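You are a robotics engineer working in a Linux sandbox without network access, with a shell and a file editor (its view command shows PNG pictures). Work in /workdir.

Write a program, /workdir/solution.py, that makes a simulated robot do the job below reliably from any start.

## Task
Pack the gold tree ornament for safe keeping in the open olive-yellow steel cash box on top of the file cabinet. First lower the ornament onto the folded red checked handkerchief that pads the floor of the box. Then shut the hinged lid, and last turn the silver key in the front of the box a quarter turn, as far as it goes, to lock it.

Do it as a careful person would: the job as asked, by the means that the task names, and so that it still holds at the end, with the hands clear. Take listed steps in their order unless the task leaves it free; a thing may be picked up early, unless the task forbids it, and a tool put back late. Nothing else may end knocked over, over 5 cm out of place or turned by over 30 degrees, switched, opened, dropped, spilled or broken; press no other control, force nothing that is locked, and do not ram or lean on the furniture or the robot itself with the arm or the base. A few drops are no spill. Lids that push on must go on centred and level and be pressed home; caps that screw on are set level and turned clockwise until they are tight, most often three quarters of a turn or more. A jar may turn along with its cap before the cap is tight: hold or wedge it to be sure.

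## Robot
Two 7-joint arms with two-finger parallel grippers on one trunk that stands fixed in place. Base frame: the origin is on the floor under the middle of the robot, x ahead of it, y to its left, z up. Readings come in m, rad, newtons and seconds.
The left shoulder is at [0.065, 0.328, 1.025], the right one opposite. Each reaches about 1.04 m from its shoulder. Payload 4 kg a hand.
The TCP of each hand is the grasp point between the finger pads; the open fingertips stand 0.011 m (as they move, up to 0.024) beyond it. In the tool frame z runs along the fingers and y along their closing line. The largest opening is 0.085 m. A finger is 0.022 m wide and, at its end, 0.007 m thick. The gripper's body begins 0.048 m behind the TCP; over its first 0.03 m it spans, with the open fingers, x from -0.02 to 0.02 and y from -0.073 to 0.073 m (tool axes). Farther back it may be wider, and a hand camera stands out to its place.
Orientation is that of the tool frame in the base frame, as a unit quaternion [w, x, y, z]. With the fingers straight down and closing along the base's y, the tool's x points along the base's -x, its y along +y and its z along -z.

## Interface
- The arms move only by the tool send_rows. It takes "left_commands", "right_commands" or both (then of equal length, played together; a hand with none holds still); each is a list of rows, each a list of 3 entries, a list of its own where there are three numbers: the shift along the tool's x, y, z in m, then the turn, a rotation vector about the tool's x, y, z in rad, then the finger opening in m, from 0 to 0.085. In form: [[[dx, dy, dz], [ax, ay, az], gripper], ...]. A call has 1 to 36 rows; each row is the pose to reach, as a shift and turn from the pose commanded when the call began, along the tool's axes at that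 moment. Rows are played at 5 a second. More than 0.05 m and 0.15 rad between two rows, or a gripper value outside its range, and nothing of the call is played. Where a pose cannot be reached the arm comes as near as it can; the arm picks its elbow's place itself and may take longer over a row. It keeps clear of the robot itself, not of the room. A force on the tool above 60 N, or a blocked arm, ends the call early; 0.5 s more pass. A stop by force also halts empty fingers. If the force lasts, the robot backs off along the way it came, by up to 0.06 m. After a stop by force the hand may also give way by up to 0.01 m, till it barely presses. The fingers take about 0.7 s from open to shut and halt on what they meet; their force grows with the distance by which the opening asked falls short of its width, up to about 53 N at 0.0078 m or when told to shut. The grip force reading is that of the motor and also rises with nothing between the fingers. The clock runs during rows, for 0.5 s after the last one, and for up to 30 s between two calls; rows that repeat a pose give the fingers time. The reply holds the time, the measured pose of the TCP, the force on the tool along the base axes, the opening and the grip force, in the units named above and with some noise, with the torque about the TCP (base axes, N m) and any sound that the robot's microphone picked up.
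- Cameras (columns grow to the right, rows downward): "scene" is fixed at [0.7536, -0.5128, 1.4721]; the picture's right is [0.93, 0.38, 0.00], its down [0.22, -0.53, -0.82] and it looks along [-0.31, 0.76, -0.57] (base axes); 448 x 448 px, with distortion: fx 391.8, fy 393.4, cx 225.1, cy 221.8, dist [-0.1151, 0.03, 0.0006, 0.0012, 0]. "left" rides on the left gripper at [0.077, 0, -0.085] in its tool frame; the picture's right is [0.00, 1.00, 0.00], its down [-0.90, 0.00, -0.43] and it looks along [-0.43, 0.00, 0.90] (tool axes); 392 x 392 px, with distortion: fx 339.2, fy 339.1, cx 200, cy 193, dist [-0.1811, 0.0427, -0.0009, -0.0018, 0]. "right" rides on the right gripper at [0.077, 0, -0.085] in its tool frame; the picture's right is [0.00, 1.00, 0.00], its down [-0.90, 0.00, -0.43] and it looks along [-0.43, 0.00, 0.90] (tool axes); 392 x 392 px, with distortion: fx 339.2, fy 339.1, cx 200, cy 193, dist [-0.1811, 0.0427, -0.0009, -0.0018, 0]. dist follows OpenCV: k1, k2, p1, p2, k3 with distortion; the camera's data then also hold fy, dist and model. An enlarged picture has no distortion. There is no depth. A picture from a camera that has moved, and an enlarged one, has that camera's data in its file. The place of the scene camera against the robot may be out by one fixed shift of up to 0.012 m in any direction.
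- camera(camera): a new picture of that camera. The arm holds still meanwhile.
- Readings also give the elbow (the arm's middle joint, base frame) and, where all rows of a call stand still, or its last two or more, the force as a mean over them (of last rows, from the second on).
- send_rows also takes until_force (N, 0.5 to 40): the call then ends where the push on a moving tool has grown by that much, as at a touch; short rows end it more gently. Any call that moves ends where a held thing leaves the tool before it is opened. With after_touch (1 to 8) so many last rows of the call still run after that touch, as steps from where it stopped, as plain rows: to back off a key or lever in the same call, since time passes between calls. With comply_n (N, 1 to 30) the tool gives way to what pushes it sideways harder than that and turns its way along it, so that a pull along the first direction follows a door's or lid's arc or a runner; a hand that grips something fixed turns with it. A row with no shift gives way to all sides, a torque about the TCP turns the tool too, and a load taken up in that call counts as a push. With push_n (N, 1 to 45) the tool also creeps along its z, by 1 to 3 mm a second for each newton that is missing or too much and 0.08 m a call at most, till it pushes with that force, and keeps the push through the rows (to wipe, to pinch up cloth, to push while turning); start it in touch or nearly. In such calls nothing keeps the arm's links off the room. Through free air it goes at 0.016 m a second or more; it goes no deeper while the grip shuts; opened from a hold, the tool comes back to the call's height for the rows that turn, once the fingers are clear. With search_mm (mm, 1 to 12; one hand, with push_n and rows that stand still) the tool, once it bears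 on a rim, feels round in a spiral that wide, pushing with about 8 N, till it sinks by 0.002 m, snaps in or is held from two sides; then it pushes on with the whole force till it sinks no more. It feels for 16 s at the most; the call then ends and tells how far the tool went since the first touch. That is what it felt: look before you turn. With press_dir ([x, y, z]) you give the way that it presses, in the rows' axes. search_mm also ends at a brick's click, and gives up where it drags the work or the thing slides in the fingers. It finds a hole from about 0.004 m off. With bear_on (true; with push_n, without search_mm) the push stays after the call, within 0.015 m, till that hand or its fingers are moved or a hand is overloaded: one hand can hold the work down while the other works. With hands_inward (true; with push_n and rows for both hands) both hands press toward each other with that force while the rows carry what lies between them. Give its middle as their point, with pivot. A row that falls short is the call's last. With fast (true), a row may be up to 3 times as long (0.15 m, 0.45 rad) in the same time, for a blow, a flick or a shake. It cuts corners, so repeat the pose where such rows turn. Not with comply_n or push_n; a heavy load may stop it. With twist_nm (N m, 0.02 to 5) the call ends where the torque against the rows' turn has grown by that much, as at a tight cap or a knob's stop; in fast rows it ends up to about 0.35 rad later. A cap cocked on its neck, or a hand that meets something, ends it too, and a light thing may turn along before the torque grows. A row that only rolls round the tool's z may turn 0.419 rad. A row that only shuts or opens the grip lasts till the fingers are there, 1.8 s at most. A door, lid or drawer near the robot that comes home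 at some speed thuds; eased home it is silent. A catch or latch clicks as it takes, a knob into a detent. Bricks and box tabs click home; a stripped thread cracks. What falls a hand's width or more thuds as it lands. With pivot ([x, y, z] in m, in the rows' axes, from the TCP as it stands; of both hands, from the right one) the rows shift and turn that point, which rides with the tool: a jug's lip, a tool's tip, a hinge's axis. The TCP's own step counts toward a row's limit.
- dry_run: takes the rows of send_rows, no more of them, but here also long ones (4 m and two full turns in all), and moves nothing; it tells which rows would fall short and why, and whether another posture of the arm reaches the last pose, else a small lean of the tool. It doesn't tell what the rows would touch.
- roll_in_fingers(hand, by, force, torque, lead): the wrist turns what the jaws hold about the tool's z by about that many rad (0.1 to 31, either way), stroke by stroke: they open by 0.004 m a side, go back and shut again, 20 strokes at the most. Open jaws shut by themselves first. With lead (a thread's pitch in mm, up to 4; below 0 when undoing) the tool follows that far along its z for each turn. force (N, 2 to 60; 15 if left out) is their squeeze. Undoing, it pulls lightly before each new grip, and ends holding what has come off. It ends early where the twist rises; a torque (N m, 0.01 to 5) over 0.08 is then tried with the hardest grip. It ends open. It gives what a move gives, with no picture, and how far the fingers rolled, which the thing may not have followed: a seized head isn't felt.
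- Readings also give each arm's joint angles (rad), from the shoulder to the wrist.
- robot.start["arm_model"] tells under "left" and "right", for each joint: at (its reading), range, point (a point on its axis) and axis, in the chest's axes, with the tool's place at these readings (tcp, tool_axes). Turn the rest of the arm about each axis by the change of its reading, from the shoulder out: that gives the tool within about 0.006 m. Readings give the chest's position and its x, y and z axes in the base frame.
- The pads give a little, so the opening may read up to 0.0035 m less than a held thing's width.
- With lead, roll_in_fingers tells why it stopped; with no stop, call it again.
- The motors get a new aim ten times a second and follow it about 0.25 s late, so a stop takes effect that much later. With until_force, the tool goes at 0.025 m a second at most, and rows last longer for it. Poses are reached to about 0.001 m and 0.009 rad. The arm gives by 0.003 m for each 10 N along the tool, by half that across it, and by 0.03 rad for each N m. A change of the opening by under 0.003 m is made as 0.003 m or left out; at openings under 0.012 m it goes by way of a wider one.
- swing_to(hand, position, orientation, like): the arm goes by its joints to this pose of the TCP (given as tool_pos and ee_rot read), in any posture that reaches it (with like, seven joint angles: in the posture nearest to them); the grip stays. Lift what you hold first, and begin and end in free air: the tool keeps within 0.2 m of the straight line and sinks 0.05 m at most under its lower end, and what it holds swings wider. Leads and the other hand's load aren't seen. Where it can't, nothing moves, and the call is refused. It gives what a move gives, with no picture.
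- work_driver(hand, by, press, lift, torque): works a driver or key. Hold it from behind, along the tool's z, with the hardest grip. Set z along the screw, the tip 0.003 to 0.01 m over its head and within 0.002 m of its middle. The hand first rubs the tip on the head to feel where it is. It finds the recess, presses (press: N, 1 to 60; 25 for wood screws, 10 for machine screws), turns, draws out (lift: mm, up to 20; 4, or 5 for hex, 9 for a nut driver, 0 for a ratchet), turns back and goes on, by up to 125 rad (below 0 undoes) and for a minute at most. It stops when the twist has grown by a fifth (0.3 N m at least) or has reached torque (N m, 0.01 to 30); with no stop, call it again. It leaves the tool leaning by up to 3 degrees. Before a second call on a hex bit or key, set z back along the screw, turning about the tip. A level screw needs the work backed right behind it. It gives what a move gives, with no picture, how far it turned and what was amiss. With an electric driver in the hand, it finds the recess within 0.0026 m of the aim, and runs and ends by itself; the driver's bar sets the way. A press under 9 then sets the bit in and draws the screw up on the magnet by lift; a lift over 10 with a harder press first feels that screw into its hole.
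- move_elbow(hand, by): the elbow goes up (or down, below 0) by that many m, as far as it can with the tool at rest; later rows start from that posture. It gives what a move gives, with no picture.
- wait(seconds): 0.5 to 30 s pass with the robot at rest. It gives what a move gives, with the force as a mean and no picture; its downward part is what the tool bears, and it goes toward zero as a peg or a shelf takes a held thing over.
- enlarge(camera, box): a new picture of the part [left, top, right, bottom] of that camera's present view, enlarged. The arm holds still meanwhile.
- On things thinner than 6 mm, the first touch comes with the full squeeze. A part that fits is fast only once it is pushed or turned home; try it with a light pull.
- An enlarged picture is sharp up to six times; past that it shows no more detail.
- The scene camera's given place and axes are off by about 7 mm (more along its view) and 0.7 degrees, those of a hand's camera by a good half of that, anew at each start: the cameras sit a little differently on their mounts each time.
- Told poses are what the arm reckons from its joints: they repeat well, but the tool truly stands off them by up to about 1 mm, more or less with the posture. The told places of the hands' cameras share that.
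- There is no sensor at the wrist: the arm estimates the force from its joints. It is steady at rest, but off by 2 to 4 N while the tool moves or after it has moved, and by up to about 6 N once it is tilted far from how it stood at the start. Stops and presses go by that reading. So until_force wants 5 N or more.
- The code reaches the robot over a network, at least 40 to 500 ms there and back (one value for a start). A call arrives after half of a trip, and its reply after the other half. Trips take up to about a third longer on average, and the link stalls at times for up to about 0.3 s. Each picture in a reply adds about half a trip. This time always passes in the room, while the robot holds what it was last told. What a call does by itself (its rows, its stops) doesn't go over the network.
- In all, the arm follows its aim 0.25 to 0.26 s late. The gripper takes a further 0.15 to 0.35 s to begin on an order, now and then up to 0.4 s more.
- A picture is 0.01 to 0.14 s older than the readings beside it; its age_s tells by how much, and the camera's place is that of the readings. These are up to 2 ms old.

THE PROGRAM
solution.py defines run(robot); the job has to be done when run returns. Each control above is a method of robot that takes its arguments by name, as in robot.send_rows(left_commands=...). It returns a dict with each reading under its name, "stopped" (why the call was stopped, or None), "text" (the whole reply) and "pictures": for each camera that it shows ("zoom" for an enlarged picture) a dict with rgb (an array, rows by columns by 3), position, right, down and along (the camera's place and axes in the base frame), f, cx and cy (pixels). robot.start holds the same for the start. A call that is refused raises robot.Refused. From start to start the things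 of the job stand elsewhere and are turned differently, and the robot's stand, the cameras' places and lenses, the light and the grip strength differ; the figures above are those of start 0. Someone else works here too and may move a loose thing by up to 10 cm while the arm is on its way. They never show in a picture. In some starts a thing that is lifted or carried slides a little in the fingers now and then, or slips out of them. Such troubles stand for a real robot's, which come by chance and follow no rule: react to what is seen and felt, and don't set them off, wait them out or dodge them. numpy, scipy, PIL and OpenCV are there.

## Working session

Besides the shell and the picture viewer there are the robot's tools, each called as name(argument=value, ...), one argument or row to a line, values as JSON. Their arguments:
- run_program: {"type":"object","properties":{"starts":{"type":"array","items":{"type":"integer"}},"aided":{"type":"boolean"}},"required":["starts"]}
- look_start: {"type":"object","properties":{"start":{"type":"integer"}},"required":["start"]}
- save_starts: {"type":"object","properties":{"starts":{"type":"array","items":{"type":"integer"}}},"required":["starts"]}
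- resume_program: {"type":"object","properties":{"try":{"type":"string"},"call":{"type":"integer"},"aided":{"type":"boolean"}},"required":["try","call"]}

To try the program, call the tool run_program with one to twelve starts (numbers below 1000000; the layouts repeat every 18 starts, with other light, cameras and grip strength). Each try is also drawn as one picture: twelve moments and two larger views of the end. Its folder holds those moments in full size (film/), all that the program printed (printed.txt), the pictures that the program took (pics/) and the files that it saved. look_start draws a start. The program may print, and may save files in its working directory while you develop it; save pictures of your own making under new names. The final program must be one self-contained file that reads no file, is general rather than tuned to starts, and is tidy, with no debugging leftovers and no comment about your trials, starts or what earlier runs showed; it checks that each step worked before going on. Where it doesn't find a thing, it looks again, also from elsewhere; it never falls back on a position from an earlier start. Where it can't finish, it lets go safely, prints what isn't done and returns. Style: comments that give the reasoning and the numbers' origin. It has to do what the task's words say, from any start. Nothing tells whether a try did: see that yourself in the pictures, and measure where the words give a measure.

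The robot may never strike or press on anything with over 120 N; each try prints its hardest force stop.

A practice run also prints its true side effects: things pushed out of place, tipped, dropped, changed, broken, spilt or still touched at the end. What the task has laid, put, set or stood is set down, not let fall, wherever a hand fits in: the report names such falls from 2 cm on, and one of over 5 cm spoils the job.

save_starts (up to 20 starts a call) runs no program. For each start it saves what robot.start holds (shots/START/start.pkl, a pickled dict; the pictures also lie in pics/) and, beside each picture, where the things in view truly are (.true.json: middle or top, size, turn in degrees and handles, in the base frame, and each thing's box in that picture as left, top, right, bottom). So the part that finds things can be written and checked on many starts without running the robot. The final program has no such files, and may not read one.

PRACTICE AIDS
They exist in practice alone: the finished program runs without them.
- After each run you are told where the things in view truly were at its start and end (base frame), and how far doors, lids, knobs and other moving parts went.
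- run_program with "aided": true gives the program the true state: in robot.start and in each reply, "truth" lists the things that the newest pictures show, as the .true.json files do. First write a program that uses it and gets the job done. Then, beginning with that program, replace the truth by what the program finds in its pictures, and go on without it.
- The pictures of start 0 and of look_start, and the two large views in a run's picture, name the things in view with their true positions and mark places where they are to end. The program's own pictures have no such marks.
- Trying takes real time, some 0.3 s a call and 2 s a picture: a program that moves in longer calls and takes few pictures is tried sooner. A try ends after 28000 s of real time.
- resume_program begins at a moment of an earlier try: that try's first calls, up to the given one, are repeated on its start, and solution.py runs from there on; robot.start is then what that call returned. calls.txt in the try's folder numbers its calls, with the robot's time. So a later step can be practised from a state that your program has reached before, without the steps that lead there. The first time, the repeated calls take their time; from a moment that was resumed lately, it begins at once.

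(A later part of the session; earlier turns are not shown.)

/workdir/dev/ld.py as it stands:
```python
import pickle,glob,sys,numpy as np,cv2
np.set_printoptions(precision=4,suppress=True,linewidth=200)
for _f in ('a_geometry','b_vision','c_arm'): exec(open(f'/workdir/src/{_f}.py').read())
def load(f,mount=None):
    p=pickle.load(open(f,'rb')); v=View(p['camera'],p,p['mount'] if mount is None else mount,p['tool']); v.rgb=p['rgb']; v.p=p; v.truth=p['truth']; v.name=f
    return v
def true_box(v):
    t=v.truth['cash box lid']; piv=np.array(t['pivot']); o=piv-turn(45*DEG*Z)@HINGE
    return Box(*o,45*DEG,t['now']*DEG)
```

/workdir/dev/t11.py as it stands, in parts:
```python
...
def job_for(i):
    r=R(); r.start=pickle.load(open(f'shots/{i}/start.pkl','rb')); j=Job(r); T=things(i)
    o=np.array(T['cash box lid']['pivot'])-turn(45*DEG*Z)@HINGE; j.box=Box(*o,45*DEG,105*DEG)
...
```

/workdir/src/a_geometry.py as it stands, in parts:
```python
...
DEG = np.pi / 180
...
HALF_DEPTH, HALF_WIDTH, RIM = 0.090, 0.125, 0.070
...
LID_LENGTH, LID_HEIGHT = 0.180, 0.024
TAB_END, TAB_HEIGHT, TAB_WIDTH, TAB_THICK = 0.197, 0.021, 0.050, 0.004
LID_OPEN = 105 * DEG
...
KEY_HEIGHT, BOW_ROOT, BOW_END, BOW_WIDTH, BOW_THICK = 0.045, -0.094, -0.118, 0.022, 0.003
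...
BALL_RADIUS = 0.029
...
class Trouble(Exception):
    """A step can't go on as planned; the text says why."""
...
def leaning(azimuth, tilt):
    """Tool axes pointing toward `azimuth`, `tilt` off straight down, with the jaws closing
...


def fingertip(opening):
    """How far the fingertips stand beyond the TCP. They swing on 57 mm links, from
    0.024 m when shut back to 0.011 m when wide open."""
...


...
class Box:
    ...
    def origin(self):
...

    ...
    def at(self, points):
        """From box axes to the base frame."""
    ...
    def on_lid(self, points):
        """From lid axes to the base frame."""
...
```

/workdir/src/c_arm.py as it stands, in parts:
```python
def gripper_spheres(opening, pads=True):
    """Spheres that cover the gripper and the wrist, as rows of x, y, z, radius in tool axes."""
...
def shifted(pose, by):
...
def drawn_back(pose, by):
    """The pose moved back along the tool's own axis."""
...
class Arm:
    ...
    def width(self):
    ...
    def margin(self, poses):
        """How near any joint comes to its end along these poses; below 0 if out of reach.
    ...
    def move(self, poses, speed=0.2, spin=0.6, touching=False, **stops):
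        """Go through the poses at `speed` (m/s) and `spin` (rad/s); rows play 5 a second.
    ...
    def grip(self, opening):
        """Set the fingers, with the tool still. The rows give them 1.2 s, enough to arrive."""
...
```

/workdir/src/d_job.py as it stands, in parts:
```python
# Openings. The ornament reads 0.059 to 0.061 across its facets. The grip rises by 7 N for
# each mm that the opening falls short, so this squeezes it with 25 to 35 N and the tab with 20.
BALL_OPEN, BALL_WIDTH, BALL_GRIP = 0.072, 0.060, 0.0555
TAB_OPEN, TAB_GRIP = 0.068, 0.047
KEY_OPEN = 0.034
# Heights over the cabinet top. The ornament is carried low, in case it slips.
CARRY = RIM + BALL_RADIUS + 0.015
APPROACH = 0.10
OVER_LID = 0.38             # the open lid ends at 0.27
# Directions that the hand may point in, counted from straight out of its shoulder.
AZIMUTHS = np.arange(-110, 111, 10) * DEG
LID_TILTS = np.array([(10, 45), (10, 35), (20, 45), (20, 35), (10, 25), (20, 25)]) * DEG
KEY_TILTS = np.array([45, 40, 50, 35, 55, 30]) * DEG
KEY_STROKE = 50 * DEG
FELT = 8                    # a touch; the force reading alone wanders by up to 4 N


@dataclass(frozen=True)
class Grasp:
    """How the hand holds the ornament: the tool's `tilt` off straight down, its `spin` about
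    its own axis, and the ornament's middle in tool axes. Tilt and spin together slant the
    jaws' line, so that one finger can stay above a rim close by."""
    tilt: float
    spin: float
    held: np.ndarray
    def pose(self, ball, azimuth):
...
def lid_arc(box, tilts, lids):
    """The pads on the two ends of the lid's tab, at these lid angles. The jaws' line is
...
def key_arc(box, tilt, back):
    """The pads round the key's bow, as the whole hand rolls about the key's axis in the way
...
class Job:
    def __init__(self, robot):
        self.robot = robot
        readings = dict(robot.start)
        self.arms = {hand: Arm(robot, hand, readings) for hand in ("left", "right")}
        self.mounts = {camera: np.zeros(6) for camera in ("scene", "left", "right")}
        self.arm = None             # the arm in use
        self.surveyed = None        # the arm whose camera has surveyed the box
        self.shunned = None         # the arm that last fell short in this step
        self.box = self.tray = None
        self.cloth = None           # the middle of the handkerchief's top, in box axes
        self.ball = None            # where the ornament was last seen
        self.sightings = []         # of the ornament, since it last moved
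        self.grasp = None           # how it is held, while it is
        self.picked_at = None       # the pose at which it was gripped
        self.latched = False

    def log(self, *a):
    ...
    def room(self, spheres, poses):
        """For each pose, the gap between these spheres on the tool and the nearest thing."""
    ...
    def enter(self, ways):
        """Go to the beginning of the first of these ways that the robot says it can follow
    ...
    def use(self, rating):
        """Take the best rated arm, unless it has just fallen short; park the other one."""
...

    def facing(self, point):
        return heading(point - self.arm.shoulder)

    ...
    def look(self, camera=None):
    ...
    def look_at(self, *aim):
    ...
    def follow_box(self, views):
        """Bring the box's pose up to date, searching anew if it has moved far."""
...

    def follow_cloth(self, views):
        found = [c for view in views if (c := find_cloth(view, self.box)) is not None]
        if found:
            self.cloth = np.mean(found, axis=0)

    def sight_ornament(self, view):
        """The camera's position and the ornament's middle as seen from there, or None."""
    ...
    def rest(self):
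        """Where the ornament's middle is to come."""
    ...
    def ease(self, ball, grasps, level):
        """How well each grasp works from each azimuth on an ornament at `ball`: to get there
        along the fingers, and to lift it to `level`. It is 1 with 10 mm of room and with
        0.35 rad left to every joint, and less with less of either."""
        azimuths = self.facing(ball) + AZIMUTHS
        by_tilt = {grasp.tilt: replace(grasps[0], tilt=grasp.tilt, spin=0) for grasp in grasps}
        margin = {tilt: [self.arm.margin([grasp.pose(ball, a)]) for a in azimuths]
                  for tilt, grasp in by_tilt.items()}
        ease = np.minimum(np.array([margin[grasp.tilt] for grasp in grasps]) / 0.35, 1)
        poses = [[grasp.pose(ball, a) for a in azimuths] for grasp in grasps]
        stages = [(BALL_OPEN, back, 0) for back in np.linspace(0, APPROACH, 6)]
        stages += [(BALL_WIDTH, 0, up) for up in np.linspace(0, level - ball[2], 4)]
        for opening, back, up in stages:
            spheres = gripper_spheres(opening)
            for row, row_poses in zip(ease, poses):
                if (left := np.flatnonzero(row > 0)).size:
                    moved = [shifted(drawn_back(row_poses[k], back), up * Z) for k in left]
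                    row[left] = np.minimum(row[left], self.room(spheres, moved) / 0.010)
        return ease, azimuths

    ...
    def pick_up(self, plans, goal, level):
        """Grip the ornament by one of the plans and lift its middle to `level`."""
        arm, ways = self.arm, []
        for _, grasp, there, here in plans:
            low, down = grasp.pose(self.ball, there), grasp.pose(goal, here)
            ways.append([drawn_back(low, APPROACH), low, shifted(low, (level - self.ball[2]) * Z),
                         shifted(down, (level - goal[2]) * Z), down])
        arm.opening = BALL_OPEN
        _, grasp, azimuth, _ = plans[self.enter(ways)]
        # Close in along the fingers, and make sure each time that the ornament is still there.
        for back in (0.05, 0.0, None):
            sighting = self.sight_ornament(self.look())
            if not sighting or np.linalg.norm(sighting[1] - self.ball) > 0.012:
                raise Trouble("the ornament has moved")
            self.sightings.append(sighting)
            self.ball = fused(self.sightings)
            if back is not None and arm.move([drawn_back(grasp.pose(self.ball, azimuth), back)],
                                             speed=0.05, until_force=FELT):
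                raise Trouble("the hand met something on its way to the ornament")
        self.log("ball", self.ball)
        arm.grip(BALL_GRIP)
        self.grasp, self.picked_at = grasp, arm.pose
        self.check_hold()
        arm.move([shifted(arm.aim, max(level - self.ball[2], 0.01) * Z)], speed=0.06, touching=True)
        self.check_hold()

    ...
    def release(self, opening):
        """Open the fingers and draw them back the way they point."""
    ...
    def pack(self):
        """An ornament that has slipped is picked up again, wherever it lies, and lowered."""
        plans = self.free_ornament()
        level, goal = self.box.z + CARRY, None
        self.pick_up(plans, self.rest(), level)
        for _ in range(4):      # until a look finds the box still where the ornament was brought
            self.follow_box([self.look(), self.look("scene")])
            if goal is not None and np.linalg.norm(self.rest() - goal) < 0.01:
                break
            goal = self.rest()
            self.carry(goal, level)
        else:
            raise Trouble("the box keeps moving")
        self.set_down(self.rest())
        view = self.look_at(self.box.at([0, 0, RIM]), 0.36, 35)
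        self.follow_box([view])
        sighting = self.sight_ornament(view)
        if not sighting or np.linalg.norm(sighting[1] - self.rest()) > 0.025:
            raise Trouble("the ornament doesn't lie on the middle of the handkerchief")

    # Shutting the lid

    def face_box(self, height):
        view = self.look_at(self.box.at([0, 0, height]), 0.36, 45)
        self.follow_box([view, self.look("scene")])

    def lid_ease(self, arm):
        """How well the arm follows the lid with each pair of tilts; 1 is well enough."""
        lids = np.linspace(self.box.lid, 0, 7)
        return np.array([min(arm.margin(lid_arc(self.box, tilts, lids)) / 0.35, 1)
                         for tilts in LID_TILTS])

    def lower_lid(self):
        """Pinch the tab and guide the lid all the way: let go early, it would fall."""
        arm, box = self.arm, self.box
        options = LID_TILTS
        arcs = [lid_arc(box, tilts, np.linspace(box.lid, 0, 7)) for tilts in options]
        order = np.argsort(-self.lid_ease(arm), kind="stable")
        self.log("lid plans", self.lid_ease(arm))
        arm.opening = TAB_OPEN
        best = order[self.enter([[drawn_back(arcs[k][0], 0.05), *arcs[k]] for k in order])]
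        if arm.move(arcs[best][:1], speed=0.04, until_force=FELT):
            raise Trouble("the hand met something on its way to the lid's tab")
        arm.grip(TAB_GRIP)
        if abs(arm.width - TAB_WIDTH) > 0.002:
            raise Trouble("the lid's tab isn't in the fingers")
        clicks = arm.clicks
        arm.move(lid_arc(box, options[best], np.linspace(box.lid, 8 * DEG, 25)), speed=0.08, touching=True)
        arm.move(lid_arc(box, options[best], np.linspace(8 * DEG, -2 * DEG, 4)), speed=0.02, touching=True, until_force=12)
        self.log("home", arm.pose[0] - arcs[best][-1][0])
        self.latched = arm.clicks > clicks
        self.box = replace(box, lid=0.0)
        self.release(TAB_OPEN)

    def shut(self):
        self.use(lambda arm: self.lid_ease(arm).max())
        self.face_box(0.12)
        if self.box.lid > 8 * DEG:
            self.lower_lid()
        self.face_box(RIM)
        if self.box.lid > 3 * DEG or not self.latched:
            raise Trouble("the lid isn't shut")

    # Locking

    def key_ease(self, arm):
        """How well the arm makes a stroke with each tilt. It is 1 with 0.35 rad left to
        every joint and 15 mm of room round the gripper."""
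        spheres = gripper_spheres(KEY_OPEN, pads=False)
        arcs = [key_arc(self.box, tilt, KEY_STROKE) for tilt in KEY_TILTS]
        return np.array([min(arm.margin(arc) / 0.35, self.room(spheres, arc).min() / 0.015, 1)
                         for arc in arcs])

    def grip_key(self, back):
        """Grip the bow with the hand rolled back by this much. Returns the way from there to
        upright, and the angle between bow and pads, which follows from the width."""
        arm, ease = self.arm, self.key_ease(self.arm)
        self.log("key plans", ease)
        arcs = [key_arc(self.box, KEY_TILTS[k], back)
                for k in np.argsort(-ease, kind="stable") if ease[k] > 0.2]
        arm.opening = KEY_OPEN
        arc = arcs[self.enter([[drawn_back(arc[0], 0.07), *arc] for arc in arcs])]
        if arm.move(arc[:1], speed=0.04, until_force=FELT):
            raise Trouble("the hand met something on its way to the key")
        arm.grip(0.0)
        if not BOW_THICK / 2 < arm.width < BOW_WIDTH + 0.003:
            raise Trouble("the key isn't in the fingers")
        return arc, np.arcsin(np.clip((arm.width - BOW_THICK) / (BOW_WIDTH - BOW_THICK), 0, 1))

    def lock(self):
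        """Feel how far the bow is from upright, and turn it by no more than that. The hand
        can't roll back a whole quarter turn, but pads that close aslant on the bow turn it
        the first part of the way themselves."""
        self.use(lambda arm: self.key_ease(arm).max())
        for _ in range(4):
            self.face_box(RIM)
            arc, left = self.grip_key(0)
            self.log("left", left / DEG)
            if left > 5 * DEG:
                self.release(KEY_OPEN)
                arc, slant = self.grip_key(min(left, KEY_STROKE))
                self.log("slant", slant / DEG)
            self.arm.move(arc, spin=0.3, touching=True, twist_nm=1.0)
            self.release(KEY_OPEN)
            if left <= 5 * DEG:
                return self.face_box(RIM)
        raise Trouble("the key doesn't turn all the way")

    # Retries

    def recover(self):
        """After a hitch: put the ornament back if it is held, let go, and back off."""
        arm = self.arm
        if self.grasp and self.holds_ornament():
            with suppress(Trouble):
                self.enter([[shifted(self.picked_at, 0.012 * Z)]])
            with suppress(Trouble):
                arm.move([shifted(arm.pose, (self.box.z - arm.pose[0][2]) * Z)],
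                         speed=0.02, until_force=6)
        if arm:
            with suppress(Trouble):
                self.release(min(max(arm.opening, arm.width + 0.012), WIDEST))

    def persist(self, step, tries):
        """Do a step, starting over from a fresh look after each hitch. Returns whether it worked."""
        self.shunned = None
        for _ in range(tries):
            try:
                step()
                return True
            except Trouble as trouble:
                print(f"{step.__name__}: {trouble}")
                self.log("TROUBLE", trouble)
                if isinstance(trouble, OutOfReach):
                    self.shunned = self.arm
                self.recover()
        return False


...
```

```bash
cd /workdir && cat dev/hook.py dev/res.py dev/ex.sh dev/e3.py dev/t19.py dev/t11.py; ls runs | tail -30; ls dev
```

```text
# ---- dev hook ----
import pickle as _pk, sys as _sys
_out=open('log.txt','w')
def _fmt(a):
    if isinstance(a,np.ndarray) and a.ndim==1: return '['+' '.join('%.4g'%x if abs(x)>=1 else '%.4f'%x for x in a)+']'
    if isinstance(a,(list,tuple)): return '('+' '.join(_fmt(x) for x in a)+')'
    if isinstance(a,Tray): return 'tray %s %.0f'%(_fmt(a.origin[:2]),a.yaw/DEG)
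    if isinstance(a,(float,np.floating)): return '%.3f'%a
    return str(a)
def _w(*a): _out.write(' '.join(_fmt(x) for x in a)+'\n'); _out.flush()
_T={}; _N=[0]
def _truth(r):
    for t in r.get('truth',[]) or []: _T[t['name']]=t
_S=[None]
def _state():
    o=[]
    if 'tree ornament' in _T: t=_T['tree ornament']; o+=['ball',t['centre'],'tilt',t['tilt']]
    if 'cash box lid' in _T: t=_T['cash box lid']; o+=['hinge',t['pivot'],t['axis'][:2],'lid',t['now']]
    if 'cash box key' in _T: o+=['key',_T['cash box key']['now']]
    return ' '.join(str(x).replace(' ','') for x in o)
class _Rb:
    def __init__(s,r): s.r=r; s.start=r.start; s.Refused=r.Refused; _truth(r.start)
    def __getattr__(s,n):
        def f(**k):
            try: r=getattr(s.r,n)(**k)
            except s.r.Refused as e: _w('   REFUSED',n,e); raise
            _truth(r)
            extra=[l for l in r['text'].split('\n') if not l.startswith(('left_','right_','clock','chest','taken')) and 'allow a turn' not in l]
            if n=='dry_run':
                if 'short' in r['text']: _w('   dry',r['text'][:150])
            elif 'clock' in r:
                h=k.get('hand') or ('left' if 'left_commands' in k else 'right')
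                _w('   %s %s t%.0f'%(n[:5],h[0],r['clock']),'F',r[h+'_contact_force'].__repr__(),'T',r[h+'_ft_torque'].__repr__(),'w %.4f %.0f'%(r[h+'_grip_width'],r[h+'_gripper_force']),'q',str(np.round(r[h+'_joint angles'],1).tolist()).replace(' ',''),'ez %.2f'%r[h+'_elbow'][2],*[e[:110] for e in extra])
                st=_state()
                if st!=_S[0]: _S[0]=st; _w('      TRUE',st)
            s.last=r
            return r
        return f
_view_of=Job.view_of
def _vo(self,camera,picture):
    v=_view_of(self,camera,picture); v.tag='%02d_%s'%(_N[0],camera); _N[0]+=1
    _pk.dump(dict(picture,camera=camera,tool=v.tool,mount=v.mount.copy(),box=self.box and self.box.numbers,truth=dict(_T),step=_sys._getframe(2).f_code.co_name),open(v.tag+'.pkl','wb'))
    _w('   pic',v.tag)
    return v
Job.view_of=_vo
def _log(self,*a):
    e=[]
    if a[0] in('start','survey','survey+pads','refit') and 'folded handkerchief' in _T:
        p=np.array(_T['cash box lid']['pivot']); e=['ERR hinge',np.round((self.box.at(HINGE)-p)*1e3,1).tolist(),'yaw %.2f'%(self.box.yaw/DEG-45),'lid %.2f'%(self.box.lid/DEG-_T['cash box lid']['now'])]
    if a[0]=='ball' and a[1] is not None and 'tree ornament' in _T: e=['ERR',np.round((a[1]-_T['tree ornament']['centre'])*1e3,1).tolist()]
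    _w(*a,*[str(x) for x in e])
Job.log=_log
_run=run
def run(robot):
    _run(_Rb(robot))

def _resume(robot):
    job=Job(robot); job.look('scene')
    t=_T['cash box lid']; job.box=Box(*(np.array(t['pivot'])-turn(45*DEG*Z)@HINGE),45*DEG,t['now']*DEG)
    job.cloth=np.array([0,0,CLOTH_TOP])
    return job
def _tb():
    t=_T['cash box lid']; yaw=heading(np.array(t['axis']))-90*DEG
    return Box(*(np.array(t['pivot'])-turn(yaw*Z)@HINGE),yaw,t['now']*DEG)
#!/bin/bash
# build solution.py = sources + hook + an experiment that replaces run
cd /workdir; cat src/a_geometry.py src/b_vision.py src/c_arm.py src/d_job.py $1 dev/hook.py > solution.py
python3 -c "import ast;ast.parse(open('solution.py').read())"

def _resume(robot):
    job=Job(robot); job.look('scene')
    t=_T['cash box lid']; job.box=Box(*(np.array(t['pivot'])-turn(45*DEG*Z)@HINGE),45*DEG,t['now']*DEG)
    job.cloth=np.array([0,0,CLOTH_TOP])
    return job
def _tb():
    t=_T['cash box lid']; yaw=heading(np.array(t['axis']))-90*DEG
    return Box(*(np.array(t['pivot'])-turn(yaw*Z)@HINGE),yaw,t['now']*DEG)
def run(robot):
    job=_resume(robot); arm=job.arm=job.arms['left']; box=job.box; tilts=np.array([20,45])*DEG
    arm.opening=TAB_OPEN
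    arc=lid_arc(box,tilts,np.linspace(box.lid,0,15))
    job.enter([[drawn_back(arc[0],0.05),*arc]]); arm.move(arc[:1],speed=0.04); job.look(); arm.grip(TAB_GRIP)
    for lid,p in zip(np.linspace(box.lid,0,15),arc[:-1]):
        arm.move([p],speed=0.08,touching=True); tb=_tb(); pos,ax=arm.pose
        tip=(tb.on_lid([-0.190,0,TAB_HEIGHT])-pos)@ax; plan=(replace(box,lid=lid).on_lid([-0.190,0,TAB_HEIGHT])-p[0])@p[1]
        _w('STEP %.0f true %.1f'%(lid/DEG,tb.lid/DEG),'box',np.round(box.local(tb.origin)*1e3,1).tolist(),'tab in tool',np.round(tip*1e3,1).tolist(),'planned',np.round(plan*1e3,1).tolist(),'tool err',np.round((pos-p[0])@box.axes*1e3,1).tolist(),'F',np.round(np.array(arm.reading('contact_force'))@box.axes,1).tolist())
    job.look(); job.look('scene')
exec(open('dev/t11.py').read().split("if __name__")[0])
rows=[]
for i in range(18):
    j=job_for(i); rows.append((np.linalg.norm(j.box.origin[:2]),i,j))
for _,i,j in sorted(rows,key=lambda r:r[0]):
    o='%2d (%.2f %.2f)'%(i,j.box.x,j.box.y)
    for h in ('left','right'):
        o+=' | '+h[0]+' lid '+' '.join('%4.1f'%x for x in j.lid_ease(j.arms[h]))
    print(o)
exec(open('dev/ld.py').read()); exec(open('src/d_job.py').read())
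import time,json
sys.path.insert(0,'dev'); from kin import things
class R: pass
def job_for(i):
    r=R(); r.start=pickle.load(open(f'shots/{i}/start.pkl','rb')); j=Job(r); T=things(i)
    o=np.array(T['cash box lid']['pivot'])-turn(45*DEG*Z)@HINGE; j.box=Box(*o,45*DEG,105*DEG)
    j.tray=Tray(j.box.at([0.11,-0.21,0]),45*DEG); j.cloth=np.array([0,0,CLOTH_TOP]); return j
def one(a):
    i,h,dx,dy=a; j=job_for(i); j.arm=j.arms[h]
    j.ball=j.box.at([0.11+dx,-0.21+dy,0.037]); L=[]; j.log=lambda *a:L.append(a[1:3]); t=time.time(); p=j.plan(FULL_GRASPS,j.rest(),j.box.z+CARRY)
    if not p or p[0][0]<0.7: j.plan(NIPS,j.box.at([0.11,-0.21,0.037]),j.box.z+0.049)
    print(i,h[0],(dx,dy),*[(l[0],round(float(l[1][0]),2),l[1][1]) if l[0] else None for l in L],'%.1fs'%(time.time()-t),flush=True)
if __name__=='__main__':
  from multiprocessing import Pool
  with Pool(2) as P: P.map(one,[(int(i[1:]),dict(l='left',r='right')[i[0]],dx,dy) for i in sys.argv[1:] for dx,dy in ((0,0),(0.056,-0.028),(0.056,0.028),(-0.056,0.028),(-0.056,-0.028),(0.05,0),(-0.05,0),(0,0.03),(0,-0.03))],1)
002_start0
003_start10
004_start10
005_start0
006_start0
007_start0
007_start11
007_start5
008_start5
009_start0
009_start11
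009_start5
010_start10
010_start13
010_start2
010_start3
010_start5
010_start7
011_start5
012_start5
013_start13
014_start13
015_start13
base.py
build.sh
e1.py
e2.py
e3.py
ex.sh
fit0.py
grid.py
hook.py
kin.py
ld.py
lib.py
m.png
m002.npy
mont.py
ortho.py
ov_left_0.png
ov_left_1.png
ov_right_0.png
ov_right_1.png
ov_scene_0.png
ov_scene_1.png
overview.py
res.py
show.py
src_old
t1.py
t10.py
t11.py
t12.py
t13.py
t14.py
t15.py
t16.py
t17.py
t18.py
t19.py
t2.py
t3.py
t4.py
t5.py
t6.py
t7.py
t8.py
t9.py
viz.py
```

```bash
cd /workdir && grep -n -i -B2 -A3 "click" runs/010_start*/log.txt | cut -c1-260 | head -90
```

```text
runs/010_start13/log.txt-96-   send_ r t110 F [2.2, 1.7, -0.1] T [-0.14, 0.76, 0.16] w 0.0500 20 q [0.5,0.8,-0.2,1.8,-0.1,-0.2,0.3] ez 1.33
runs/010_start13/log.txt-97-      TRUE ball [0.653,0.166,0.775] tilt 0 hinge [0.713,0.235,0.803] [-0.7,0.71] lid 2.7 key 90.0
runs/010_start13/log.txt:98:   send_ r t113 F [-1.2, 0.9, 2.3] T [-0.07, 0.46, -0.14] w 0.0500 20 q [0.5,0.8,-0.3,1.8,-0.1,-0.2,0.3] ez 1.32 heard: click stopped in row 9 (right hand): the force on the tool changed by as much as was asked; the commanded pose n
runs/010_start13/log.txt-99-      TRUE ball [0.653,0.165,0.775] tilt 0 hinge [0.712,0.235,0.803] [-0.71,0.71] lid 0.0 key 90.0
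runs/010_start13/log.txt-100-home [0.0011 0.0041 0.0154]
runs/010_start13/log.txt-101-   send_ r t115 F [1.3, 0.2, 0.6] T [0.06, 0.54, -0.01] w 0.0688 0 q [0.5,0.8,-0.2,1.8,-0.1,-0.2,0.3] ez 1.33
--
runs/010_start13/log.txt-125-   send_ r t146 F [0.9, -3.2, 2.3] T [-0.38, 0.7, 0.4] w 0.0028 48 q [-0.3,1.4,-1.0,1.7,0.8,-0.1,-0.3] ez 1.09
runs/010_start13/log.txt-126-      TRUE ball [0.653,0.164,0.775] tilt 0 hinge [0.712,0.235,0.803] [-0.71,0.71] lid -0.0 key 44.9
runs/010_start13/log.txt:127:   send_ r t150 F [4.4, -2.1, 2.8] T [0.14, 1.5, 0.02] w 0.0032 48 q [0.6,0.9,-0.1,2.0,0.1,-0.6,0.1] ez 1.29 heard: click
runs/010_start13/log.txt-128-      TRUE ball [0.653,0.164,0.775] tilt 0 hinge [0.712,0.235,0.803] [-0.71,0.71] lid -0.0 key -0.0
runs/010_start13/log.txt-129-   send_ r t152 F [1.7, -0.7, -0.9] T [0.15, 0.46, 0.16] w 0.0248 0 q [0.6,0.9,-0.1,2.0,0.1,-0.6,0.1] ez 1.29
runs/010_start13/log.txt-130-      TRUE ball [0.653,0.165,0.775] tilt 0 hinge [0.712,0.235,0.803] [-0.71,0.71] lid -0.0 key -0.0
runs/010_start13/log.txt-131-   send_ r t154 F [1.2, -0.1, -0.4] T [0.17, 0.47, -0.05] w 0.0248 0 q [0.6,0.8,-0.1,2.1,0.1,-0.6,0.1] ez 1.33
runs/010_start13/log.txt:132:clicks 1
runs/010_start13/log.txt-133-   send_ r t156 F [0.7, -0.3, -0.2] T [0.13, 0.42, -0.07] w 0.0852 0 q [0.7,0.4,-0.0,1.7,-0.0,0.2,0.0] ez 1.41
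runs/010_start13/log.txt-134-   pic 29_right
runs/010_start13/log.txt-135-   pic 30_scene
--
runs/010_start3/log.txt-125-   send_ r t136 F [3.3, 2.3, -1.3] T [0.24, 0.19, 0.36] w 0.0499 18 q [0.6,0.7,-0.1,1.9,-0.0,-0.2,0.1] ez 1.34
runs/010_start3/log.txt-126-      TRUE ball [0.614,0.197,0.775] tilt 0 hinge [0.673,0.266,0.803] [-0.73,0.68] lid 3.6 key 90.0
runs/010_start3/log.txt:127:   send_ r t139 F [2.9, 3.3, 1.0] T [0.05, 0.25, 0.41] w 0.0499 18 q [0.6,0.8,-0.2,1.9,-0.1,-0.3,0.2] ez 1.33 heard: click stopped in row 9 (right hand): the force on the tool changed by as much as was asked; the commanded pose now 
runs/010_start3/log.txt-128-      TRUE ball [0.613,0.197,0.775] tilt 0 hinge [0.672,0.265,0.803] [-0.73,0.68] lid -0.0 key 90.0
runs/010_start3/log.txt-129-home [0.0028 0.0014 0.0136]
runs/010_start3/log.txt-130-   send_ r t141 F [0.7, 1.3, 0.9] T [-0.21, 0.03, 0.16] w 0.0677 0 q [0.6,0.7,-0.2,1.9,-0.1,-0.3,0.2] ez 1.33
--
runs/010_start3/log.txt-153-   send_ r t171 F [-0.8, -1.7, 1.3] T [-0.29, -0.05, 0.48] w 0.0029 40 q [-0.2,1.3,-0.9,1.8,0.9,-0.3,-0.5] ez 1.13
runs/010_start3/log.txt-154-      TRUE ball [0.613,0.197,0.775] tilt 0 hinge [0.672,0.265,0.803] [-0.73,0.68] lid -0.0 key 45.1
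runs/010_start3/log.txt:155:   send_ r t175 F [-0.8, -2.5, 0.1] T [0.74, 0.06, -0.11] w 0.0031 39 q [0.7,0.9,-0.1,2.0,0.1,-0.6,0.1] ez 1.29 heard: click
runs/010_start3/log.txt-156-      TRUE ball [0.613,0.197,0.775] tilt 0 hinge [0.672,0.266,0.803] [-0.73,0.68] lid -0.0 key -0.0
runs/010_start3/log.txt-157-   send_ r t177 F [0.6, 1.4, 1.0] T [-0.16, -0.02, 0.19] w 0.0247 0 q [0.7,0.9,-0.0,2.0,0.1,-0.6,0.1] ez 1.29
runs/010_start3/log.txt-158-      TRUE ball [0.614,0.198,0.775] tilt 0 hinge [0.673,0.266,0.803] [-0.73,0.68] lid -0.0 key 0.0
runs/010_start3/log.txt-159-   send_ r t179 F [-0.1, 2.3, -0.4] T [-0.12, -0.13, 0.01] w 0.0247 0 q [0.7,0.8,-0.0,2.1,0.1,-0.6,0.1] ez 1.33
runs/010_start3/log.txt:160:clicks 1
runs/010_start3/log.txt-161-   send_ r t182 F [0.0, 1.0, -0.4] T [-0.01, -0.12, 0.18] w 0.0852 0 q [0.8,0.4,-0.0,1.7,-0.0,0.2,0.0] ez 1.41
runs/010_start3/log.txt-162-   pic 36_right
runs/010_start3/log.txt-163-   pic 37_scene
--
runs/010_start5/log.txt-95-   send_ r t106 F [3.0, 1.9, -2.5] T [0.19, 0.07, 0.2] w 0.0500 23 q [0.9,0.4,0.0,2.1,0.1,0.3,-0.2] ez 1.41
runs/010_start5/log.txt-96-      TRUE ball [0.443,0.101,0.775] tilt 0 hinge [0.506,0.167,0.803] [-0.71,0.71] lid 6.0 key 90.0
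runs/010_start5/log.txt:97:   send_ r t109 F [0.5, 0.0, 0.1] T [0.03, -0.05, 0.04] w 0.0500 23 q [0.9,0.5,0.0,2.1,0.1,0.2,-0.2] ez 1.40 heard: click stopped in row 9 (right hand): the force on the tool changed by as much as was asked; the commanded pose now l
runs/010_start5/log.txt-98-      TRUE ball [0.443,0.101,0.775] tilt 0 hinge [0.506,0.166,0.803] [-0.71,0.71] lid -0.0 key 90.0
runs/010_start5/log.txt-99-home [-0.0000 0.0016 0.0083]
runs/010_start5/log.txt-100-   send_ r t111 F [0.7, -1.1, -0.4] T [0.19, 0.26, 0.03] w 0.0677 0 q [0.9,0.5,0.0,2.1,0.1,0.2,-0.2] ez 1.40
--
runs/010_start7/log.txt-125-   send_ l t150 F [2.4, 2.2, -2.4] T [0.14, 0.16, 0.41] w 0.0500 19 q [1.1,0.9,0.7,1.7,0.5,0.6,-1.8] ez 1.30
runs/010_start7/log.txt-126-      TRUE ball [0.661,0.245,0.775] tilt 0 hinge [0.723,0.313,0.803] [-0.71,0.7] lid 4.5 key 90.0
runs/010_start7/log.txt:127:   send_ l t153 F [1.8, 2.5, -2.7] T [0.31, -0.1, 0.36] w 0.0500 19 q [1.1,0.9,0.7,1.7,0.5,0.6,-1.9] ez 1.28 heard: click stopped in row 9 (left hand): the force on the tool changed by as much as was asked; the commanded pose now li
runs/010_start7/log.txt-128-      TRUE ball [0.661,0.245,0.775] tilt 0 hinge [0.722,0.313,0.803] [-0.72,0.7] lid -0.0 key 90.0
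runs/010_start7/log.txt-129-home [0.0021 0.0011 0.0114]
runs/010_start7/log.txt-130-   send_ l t155 F [0.7, 0.4, -1.7] T [0.03, -0.03, -0.02] w 0.0677 0 q [1.1,0.9,0.7,1.7,0.5,0.6,-1.9] ez 1.29
--
runs/010_start7/log.txt-167-   send_ r t211 F [-1.4, 0.6, 0.7] T [0.05, 0.07, -0.28] w 0.0027 43 q [-0.1,1.4,-1.0,1.6,0.8,-0.1,-0.4] ez 1.09
runs/010_start7/log.txt-168-      TRUE ball [0.66,0.244,0.775] tilt 0 hinge [0.722,0.312,0.803] [-0.72,0.7] lid -0.0 key 45.4
runs/010_start7/log.txt:169:   send_ r t215 F [-2.0, 1.0, -0.7] T [0.72, 0.14, -0.49] w 0.0032 43 q [0.8,0.9,0.0,1.8,0.1,-0.4,-0.1] ez 1.27 heard: click
runs/010_start7/log.txt-170-      TRUE ball [0.66,0.244,0.775] tilt 0 hinge [0.722,0.313,0.803] [-0.72,0.7] lid -0.0 key -0.0
runs/010_start7/log.txt-171-   send_ r t218 F [-1.0, 1.1, 0.3] T [0.0, 0.06, -0.22] w 0.0248 0 q [0.8,0.9,0.0,1.8,0.1,-0.4,-0.0] ez 1.27
runs/010_start7/log.txt-172-      TRUE ball [0.66,0.244,0.775] tilt 0 hinge [0.722,0.313,0.803] [-0.72,0.7] lid -0.0 key 0.0
runs/010_start7/log.txt-173-   send_ r t220 F [-1.5, 1.3, -0.6] T [0.19, 0.03, -0.31] w 0.0248 0 q [0.8,0.8,0.0,1.9,0.1,-0.5,-0.0] ez 1.32
runs/010_start7/log.txt:174:clicks 1
runs/010_start7/log.txt-175-   send_ r t222 F [-0.7, 1.0, 0.5] T [0.11, 0.26, 0.01] w 0.0852 0 q [0.7,0.5,-0.1,1.5,0.1,0.3,-0.0] ez 1.39
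runs/010_start7/log.txt-176-   pic 39_right
runs/010_start7/log.txt-177-   pic 40_scene
```

```bash
cd /workdir && cat shots/0/*scene*.true.json 2>/dev/null | head -150 || ls shots/0; ls shots/0 shots/0/pics
```

```text
shots/0:
pics
start.pkl

shots/0/pics:
000_left.json
000_left.png
000_left.true.json
000_right.json
000_right.png
000_right.true.json
000_scene.json
000_scene.png
000_scene.true.json
```

```bash
cd /workdir && python3 -c "
import json
for t in json.load(open('shots/0/pics/000_scene.true.json')): print(t)
" 2>&1 | cut -c1-500; cat runs/010_start13/printed.txt | head -30
```

```text
time_s
things
```

```bash
cd /workdir && python3 -c "
import json
for t in json.load(open('shots/0/pics/000_scene.true.json'))['things']: print(t)
" 2>&1 | cut -c1-600; ls runs/010_start13 | head -60
```

```text
{'name': 'tree ornament', 'centre': [0.819, 0.112, 0.77], 'size': [0.062, 0.062, 0.058], 'yaw': -135.0, 'tilt': 0, 'foot_top_z': [0.741, 0.799], 'box': [353, 322, 382, 352]}
{'name': 'folded handkerchief', 'centre': [0.593, 0.182, 0.741], 'size': [0.1, 0.1, 0.009], 'yaw': -135.0, 'tilt': 0, 'foot_top_z': [0.737, 0.746], 'box': [251, 280, 304, 319]}
{'name': 'cash box lid', 'centre': [0.688, 0.278, 0.886], 'handles': [[0.705, 0.295, 0.98]], 'moves': 'turns', 'axis': [-0.71, 0.71, 0.0], 'pivot': [0.656, 0.246, 0.803], 'now': 105.0, 'shut_open': [0.0, 105.0], 'box': [285, 183, 378, 302]}
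{'name': 'cash box key', 'centre': [0.521, 0.111, 0.778], 'handles': [[0.515, 0.105, 0.778]], 'moves': 'turns', 'axis': [0.71, 0.71, 0.0], 'pivot': [0.529, 0.119, 0.778], 'now': 90.0, 'shut_open': [0.0, 90.0], 'box': [233, 295, 246, 305]}
00_scene.pkl
01_right.pkl
02_left.pkl
03_scene.pkl
04_left.pkl
05_left.pkl
06_left.pkl
07_scene.pkl
08_left.pkl
09_left.pkl
10_scene.pkl
11_left.pkl
12_left.pkl
13_left.pkl
14_left.pkl
15_scene.pkl
16_left.pkl
17_scene.pkl
18_left.pkl
19_right.pkl
20_right.pkl
21_right.pkl
22_scene.pkl
23_right.pkl
24_scene.pkl
25_right.pkl
26_scene.pkl
27_right.pkl
28_scene.pkl
29_right.pkl
30_scene.pkl
calls.txt
film
film.png
log.txt
pics
printed.txt
solution.py
```

```bash
cd /workdir && python3 - <<'PY'
s=open('src/d_job.py').read()
a=s.index("    # Shutting the lid"); b=s.index("    # Retries")
new='''    # Shutting the lid

    def lid_way(self, tilts):
        """The approach to the tab and the arc from there to the shut lid."""
        arc = lid_arc(self.box, tilts, np.linspace(self.box.lid, 0, 7))
        return [drawn_back(arc[0], 0.05), *arc]

    def lid_ease(self, arm):
        """How well the arm follows the lid with each pair of tilts; 1 is well enough."""
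        return np.array([min(arm.margin(self.lid_way(tilts)) / EASY, 1) for tilts in LID_TILTS])

    def lower_lid(self):
        """Pinch the tab and guide the lid all the way: let go early, it would fall.
        Returns whether the catch was heard to take."""
        arm, box = self.arm, self.box
        choices = LID_TILTS[np.argsort(-self.lid_ease(arm), kind="stable")]
        self.log("lid plans", self.lid_ease(arm))
        arm.opening = TAB_OPEN
        tilts = choices[self.enter([self.lid_way(tilts) for tilts in choices])]
        self.reach(lid_arc(box, tilts, [box.lid])[0], "the lid's tab")
        arm.grip(TAB_GRIP)
        if abs(arm.width - TAB_WIDTH) > 0.002:
            raise Trouble("the lid's tab isn't in the fingers")
        clicks = arm.clicks
        arm.move(lid_arc(box, tilts, np.linspace(box.lid, AJAR, 25)), speed=0.08, touching=True)
        # The last bit goes slowly, and 2 degrees too far for the arm's give. The pinch
        # passes on 12 N without slipping.
        arm.move(lid_arc(box, tilts, np.linspace(AJAR, -2 * DEG, 4)),
                 speed=0.02, touching=True, until_force=12)
        self.log("home", arm.pose[0] - lid_arc(box, tilts, [0])[0][0])
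        self.box = replace(box, lid=0.0)
        self.release(TAB_OPEN)
        return arm.clicks > clicks

    def press_lid(self):
        """Press the lid home with shut fingers, just behind its tab, with the 40 N that the
        stiffest catch takes. The arm gives 12 mm under that."""
        spot = self.box.on_lid([0.015 - LID_LENGTH, 0, LID_HEIGHT])
        touches = [drawn_back((spot, leaning(self.box.yaw, tilt * DEG)), fingertip(0))
                   for tilt in (25, 15, 35)]
        ways = [[shifted(touch, 0.03 * Z), shifted(touch, -0.04 * Z)] for touch in touches]
        self.arm.opening = 0.0
        above, below = ways[self.enter(ways)]
        self.arm.move([below], speed=0.012, until_force=40)
        self.arm.move([above], speed=0.05)

    def shut(self):
        self.use(lambda arm: self.lid_ease(arm).max())
        view, clicked = self.face_box(0.12), False
        if self.box.lid > 90 * DEG and not self.packed(view):
            self.pack()
            raise Trouble("the ornament had to be laid in again")
        if self.box.lid > AJAR:
            clicked = self.lower_lid()
            self.face_box(RIM)
        if self.box.lid < AJAR and (not clicked or self.box.lid > SHUT):
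            self.press_lid()
            self.face_box(RIM)
        if self.box.lid > SHUT:
            raise Trouble("the lid isn't shut")

    # Locking

    def key_way(self, tilt, back):
        """The approach to the key and the stroke from there."""
        arc = key_arc(self.box, tilt, back)
        return [drawn_back(arc[0], 0.06), *arc]

    def key_ease(self, arm):
        """How well the arm makes a stroke with each tilt; 1 is well enough."""
        spheres = gripper_spheres(KEY_OPEN, pads=False)
        ways = [self.key_way(tilt, KEY_STROKE) for tilt in KEY_TILTS]
        return np.array([min(arm.margin(way) / EASY, self.room(spheres, way).min() / 0.015, 1)
                         for way in ways])

    def grip_key(self, back):
        """Grip the bow with the hand rolled back by this much. Returns the way from there to
        upright, and the angle between bow and pads, which follows from the width."""
        arm, spheres = self.arm, gripper_spheres(KEY_OPEN, pads=False)
        choices = KEY_TILTS[np.argsort(-self.key_ease(arm), kind="stable")]
        self.log("key plans", self.key_ease(arm))
        ways = [self.key_way(tilt, back) for tilt in choices]
        ways = [way for way in ways if self.room(spheres, way).min() > 0.004]
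        arm.opening = KEY_OPEN
        _, *arc = ways[self.enter(ways)]
        self.reach(arc[0], "the key")
        arm.grip(0.0)
        if not BOW_THICK / 2 < arm.width < BOW_WIDTH + 0.003:
            raise Trouble("the key isn't in the fingers")
        return arc, np.arcsin(np.clip((arm.width - BOW_THICK) / (BOW_WIDTH - BOW_THICK), 0, 1))

    def lock(self):
        """Feel how far the bow is from upright, and turn it by no more than that. The hand
        can't roll back a whole quarter turn, but pads that close aslant on the bow turn it
        the first part of the way themselves. A last grip finds it upright and at its stop."""
        self.use(lambda arm: self.key_ease(arm).max())
        for _ in range(4):
            self.face_box(RIM)
            if self.box.lid > SHUT:
                raise Trouble("the lid isn't shut")
            arc, left = self.grip_key(0)
            self.log("left", left / DEG)
            if left > 5 * DEG:
                self.release(KEY_OPEN)
                arc, _ = self.grip_key(min(left, KEY_STROKE))
            self.arm.move(arc, spin=0.3, touching=True, twist_nm=1.0)
            self.release(KEY_OPEN)
            if left <= 5 * DEG:
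                return
        raise Trouble("the key doesn't turn all the way")

'''
s=s[:a]+new+s[b:]
s=s.replace('''        self.picked_at = None       # the pose at which it was gripped
        self.latched = False
''','''        self.picked_at = None       # the pose at which it was gripped
''')
s=s.replace('''        view = self.look_at(self.box.at([0, 0, RIM]), 0.36, 35)
        self.follow_box([view])
        sighting = self.sight_ornament(view)
        if not sighting or np.linalg.norm(sighting[1] - self.rest()) > 0.025:
            raise Trouble("the ornament doesn't lie on the middle of the handkerchief")
''','''        if not self.packed(self.face_box(RIM)):
            raise Trouble("the ornament doesn't lie on the middle of the handkerchief")

    def packed(self, view):
        """Whether the ornament shows well within the handkerchief, whose edges are 50 mm
        from its middle."""
        sighting = self.sight_ornament(view)
        return sighting and np.linalg.norm(sighting[1] - self.rest()) < 0.025
''')
s=s.replace('''    def follow_cloth(self, views):''','''    def face_box(self, height):
        """Look at the box from close by and bring its pose up to date. Returns the view."""
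        view = self.look_at(self.box.at([0, 0, height]), 0.36, 40)
        self.follow_box([view, self.look("scene")])
        return view

    def follow_cloth(self, views):''')
s=s.replace('''    def facing(self, point):''','''    def reach(self, pose, what):
        """Go the last stretch slowly, so that a touch stops the hand before it does harm."""
        if self.arm.move([pose], speed=0.04, until_force=FELT):
            raise Trouble(f"the hand met something on its way to {what}")

    def facing(self, point):''')
s=s.replace('''            if back is not None and arm.move([drawn_back(grasp.pose(self.ball, azimuth), back)],
                                             speed=0.05, until_force=FELT):
                raise Trouble("the hand met something on its way to the ornament")
''','''            if back is not None:
                self.reach(drawn_back(grasp.pose(self.ball, azimuth), back), "the ornament")
''')
s=s.replace("/ 0.35, 1)\n        poses = [[grasp","/ EASY, 1)\n        poses = [[grasp")
s=s.replace("with\n        0.35 rad left to every joint, and less","with\n        EASY left to every joint, and less")
a=s.index("# Openings."); b=s.index("@dataclass(frozen=True)\nclass Grasp")
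s=s[:a]+'''# Openings. The ornament reads 0.059 to 0.061 across its facets. The grip rises by 7 N for
# each mm that the opening falls short, so this squeezes it with 25 to 35 N and the tab with 20.
# The open jaws clear the ornament, the tab and the level bow by 6 mm a side or more.
BALL_OPEN, BALL_WIDTH, BALL_GRIP = 0.072, 0.060, 0.0555
TAB_OPEN, TAB_GRIP = 0.068, 0.047
KEY_OPEN = 0.034
# Heights over the cabinet top. The ornament is carried low, in case it slips.
CARRY = RIM + BALL_RADIUS + 0.015
OVER_LID = 0.38             # the open lid ends at 0.27
APPROACH = 0.10             # from this far back the hand's camera sees the whole ornament
FELT = 8                    # a touch; the force reading alone wanders by up to 4 N
EASY = 0.35                 # with this much left to every joint, an arm follows its rows well
# Lid angles: one that can be pressed home from above, and what the pictures can't tell from 0.
AJAR, SHUT = 8 * DEG, 3 * DEG
# Directions that the hand may point in, counted from straight out of its shoulder.
AZIMUTHS = np.arange(-110, 111, 10) * DEG
# Tilts of the tool off straight down, the preferred ones first. For the lid they are those at
# the open and at the shut end, within the range where the fingers clear its edge.
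LID_TILTS = np.array(list(product((10, 20, 30), (45, 35, 25)))) * DEG
KEY_TILTS = np.array([45, 40, 50, 35, 55, 30]) * DEG
KEY_STROKE = 50 * DEG       # rolled back farther, the hand comes too near the cabinet top


'''+s[b:]
open('src/d_job.py','w').write(s)
PY
cat > dev/t20.py <<'E'
exec(open('dev/t11.py').read().split("if __name__")[0])
rows=[]
for i in range(18):
    j=job_for(i); rows.append((np.linalg.norm(j.box.origin[:2]),i,j))
for _,i,j in sorted(rows,key=lambda r:r[0]):
    o='%2d (%.2f %.2f)'%(i,j.box.x,j.box.y)
    for h in ('left','right'):
        o+=' | '+h[0]+' lid '+' '.join('%4.1f'%x for x in j.lid_ease(j.arms[h]))
    j.box=replace(j.box,lid=0)
    for h in ('left','right'):
        o+=' | '+h[0]+' key '+' '.join('%4.1f'%x for x in j.key_ease(j.arms[h]))
    print(o)
print([round(j.room(gripper_spheres(KEY_OPEN,pads=False),j.key_way(t,KEY_STROKE)).min()*1e3,1) for t in KEY_TILTS])
j.box=replace(j.box,lid=LID_OPEN)
for tl in LID_TILTS:
    r=[]
    for lid in np.linspace(LID_OPEN,0,8):
        p=lid_arc(replace(j.box,lid=LID_OPEN),tl,[lid])[0]
        j2=job_for(i); j2.box=replace(j.box,lid=lid); r.append(round(j2.room(gripper_spheres(TAB_WIDTH,pads=False),[p])[0]*1e3))
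    print(tl/DEG,r)
E
python3 dev/t20.py
```

```text
 5 (0.44 0.10) | l lid  0.5  0.9  1.0  0.3  0.8  1.0  0.1  0.5  1.0 | r lid -2.9 -2.9 -2.9  0.0  0.5  1.0  0.0  0.5  0.9 | l key -0.4 -2.9 -0.8 -2.9 -0.8 -2.9 | r key  0.0  0.2 -2.9  0.4 -2.9  0.3
 2 (0.46 0.12) | l lid  0.6  1.0  1.0  0.4  0.9  1.0  0.2  0.7  1.0 | r lid -2.9 -2.9 -2.9  0.2  0.7  1.0  0.2  0.7  1.0 | l key -0.6 -0.2 -0.8  0.0 -0.7 -2.9 | r key  0.2  0.4  0.1  0.5 -2.9  0.3
 9 (0.49 0.08) | l lid  0.6  1.0  1.0  0.5  0.9  1.0  0.3  0.7  1.0 | r lid -2.9 -2.9 -2.9  0.2  0.6  1.0  0.2  0.6  1.0 | l key -2.9 -2.9 -2.9 -2.9 -2.9 -2.9 | r key  0.2  0.4  0.0  0.5 -2.9  0.3
 6 (0.49 0.15) | l lid  0.8  1.0  1.0  0.6  1.0  1.0  0.4  0.9  1.0 | r lid -2.9 -2.9 -2.9 -2.9 -2.9 -2.9  0.5  1.0  1.0 | l key -0.4 -0.2 -0.6  0.2 -0.7  0.1 | r key  0.6  0.7  0.4  0.5  0.3  0.3
16 (0.51 0.10) | l lid  0.8  1.0  1.0  0.6  1.0  1.0  0.4  0.9  1.0 | r lid -2.9 -2.9 -2.9  0.4  0.9  0.9  0.4  0.9  1.0 | l key -2.9 -2.9 -2.9 -2.9 -0.2 -2.9 | r key  0.4  0.6  0.3  0.5  0.2  0.3
17 (0.51 0.10) | l lid  0.8  1.0  1.0  0.6  1.0  1.0  0.4  0.9  1.0 | r lid -2.9 -2.9 -2.9  0.4  0.9  1.0  0.4  0.9  1.0 | l key -2.9 -2.9 -2.9 -2.9 -0.2 -2.9 | r key  0.4  0.6  0.3  0.5  0.2  0.3
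 1 (0.51 0.17) | l lid  1.0  1.0  1.0  0.8  1.0  1.0  0.6  1.0  1.0 | r lid -2.9 -2.9 -2.9 -2.9 -2.9 -2.9  0.8  1.0  1.0 | l key -0.3  0.0 -0.5  0.4 -0.5  0.2 | r key  0.8  0.7  0.7  0.5  0.5  0.3
14 (0.53 0.19) | l lid  1.0  1.0  1.0  1.0  1.0  1.0  0.8  1.0  1.0 | r lid -2.9 -2.9 -2.9 -2.9 -2.9 -2.9 -2.9 -2.9 -2.9 | l key -0.0  0.3 -0.3  0.5 -0.4  0.3 | r key  0.9  0.7  1.0  0.5  0.8  0.3
15 (0.55 0.14) | l lid  1.0  1.0  1.0  0.9  1.0  1.0  0.8  1.0  1.0 | r lid -2.9 -2.9 -2.9 -2.9 -2.9 -2.9  0.9  1.0  1.0 | l key  0.1 -2.9  0.1 -2.9 -0.1 -2.9 | r key  0.9  0.7  0.8  0.5  0.6  0.3
 8 (0.57 0.16) | l lid  1.0  1.0  1.0  1.0  1.0  1.0  0.9  1.0  1.0 | r lid -2.9 -2.9 -2.9 -2.9 -2.9 -2.9 -2.9 -2.9 -2.9 | l key  0.3  0.0  0.2 -2.9  0.0 -2.9 | r key  0.9  0.7  1.0  0.5  0.8  0.3
 4 (0.56 0.22) | l lid  1.0  1.0  1.0  1.0  1.0  1.0  1.0  1.0  1.0 | r lid -2.9 -2.9 -2.9 -2.9 -2.9 -2.9 -2.9 -2.9 -2.9 | l key  0.3  0.6  0.1  0.5 -0.1  0.3 | r key  0.9  0.7  1.0  0.5  0.8  0.3
 0 (0.59 0.18) | l lid  1.0  1.0  1.0  1.0  1.0  1.0  1.0  1.0  1.0 | r lid -2.9 -2.9 -2.9 -2.9 -2.9 -2.9 -2.9 -2.9 -2.9 | l key  0.5  0.2  0.4 -2.9  0.3 -2.9 | r key  0.9  0.7  1.0  0.5  0.8  0.3
12 (0.63 0.14) | l lid  0.9  0.9  0.9  1.0  1.0  1.0  1.0  1.0  1.0 | r lid -2.9 -2.9 -2.9 -2.9 -2.9 -2.9 -2.9 -2.9 -2.9 | l key -2.9 -2.9 -2.9 -2.9  0.2 -2.9 | r key  0.9  0.7  1.0  0.5  0.8  0.3
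 3 (0.61 0.20) | l lid  1.0  1.0  1.0  1.0  1.0  1.0  1.0  1.0  1.0 | r lid -2.9 -2.9 -2.9 -2.9 -2.9 -2.9 -2.9 -2.9 -2.9 | l key  0.6  0.3  0.7  0.0  0.5 -2.9 | r key  0.9  0.7  1.0  0.5  0.8  0.3
13 (0.66 0.18) | l lid -2.9 -2.9 -2.9  1.0  1.0  1.0  1.0  1.0  1.0 | r lid -2.9 -2.9 -2.9 -2.9 -2.9 -2.9 -2.9 -2.9 -2.9 | l key -2.9 -2.9  0.1 -2.9  0.6 -2.9 | r key  0.9  0.7  1.0  0.5  0.8  0.3
10 (0.67 0.19) | l lid -2.9 -2.9 -2.9  1.0  1.0  1.0  1.0  1.0  1.0 | r lid -2.9 -2.9 -2.9 -2.9 -2.9 -2.9 -2.9 -2.9 -2.9 | l key -2.9 -2.9  0.2 -2.9  0.6 -2.9 | r key  0.9  0.7  1.0  0.5  0.8  0.3
11 (0.67 0.19) | l lid -2.9 -2.9 -2.9  1.0  1.0  1.0  1.0  1.0  1.0 | r lid -2.9 -2.9 -2.9 -2.9 -2.9 -2.9 -2.9 -2.9 -2.9 | l key -2.9 -2.9  0.2 -2.9  0.6 -2.9 | r key  0.9  0.7  1.0  0.5  0.8  0.3
 7 (0.66 0.25) | l lid -2.9 -2.9 -2.9  1.0  1.0  1.0  1.0  1.0  1.0 | r lid -2.9 -2.9 -2.9 -2.9 -2.9 -2.9 -2.9 -2.9 -2.9 | l key  0.9  0.6  1.0  0.2  0.8 -2.9 | r key  0.9  0.7  1.0  0.5  0.8  0.3
[np.float64(13.4), np.float64(10.4), np.float64(15.6), np.float64(7.2), np.float64(12.0), np.float64(4.0)]
[10. 45.] [29, 29, 29, 29, 29, 29, 29, 29]
[10. 35.] [29, 29, 29, 29, 29, 29, 29, 30]
[10. 25.] [29, 29, 29, 29, 29, 29, 30, 31]
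[20. 45.] [30, 30, 30, 31, 30, 30, 30, 31]
[20. 35.] [30, 30, 30, 30, 30, 30, 31, 31]
[20. 25.] [30, 30, 30, 30, 30, 30, 31, 31]
[30. 45.] [31, 32, 32, 32, 32, 32, 32, 32]
[30. 35.] [31, 32, 32, 32, 32, 32, 32, 32]
[30. 25.] [31, 32, 32, 32, 32, 32, 32, 32]
```

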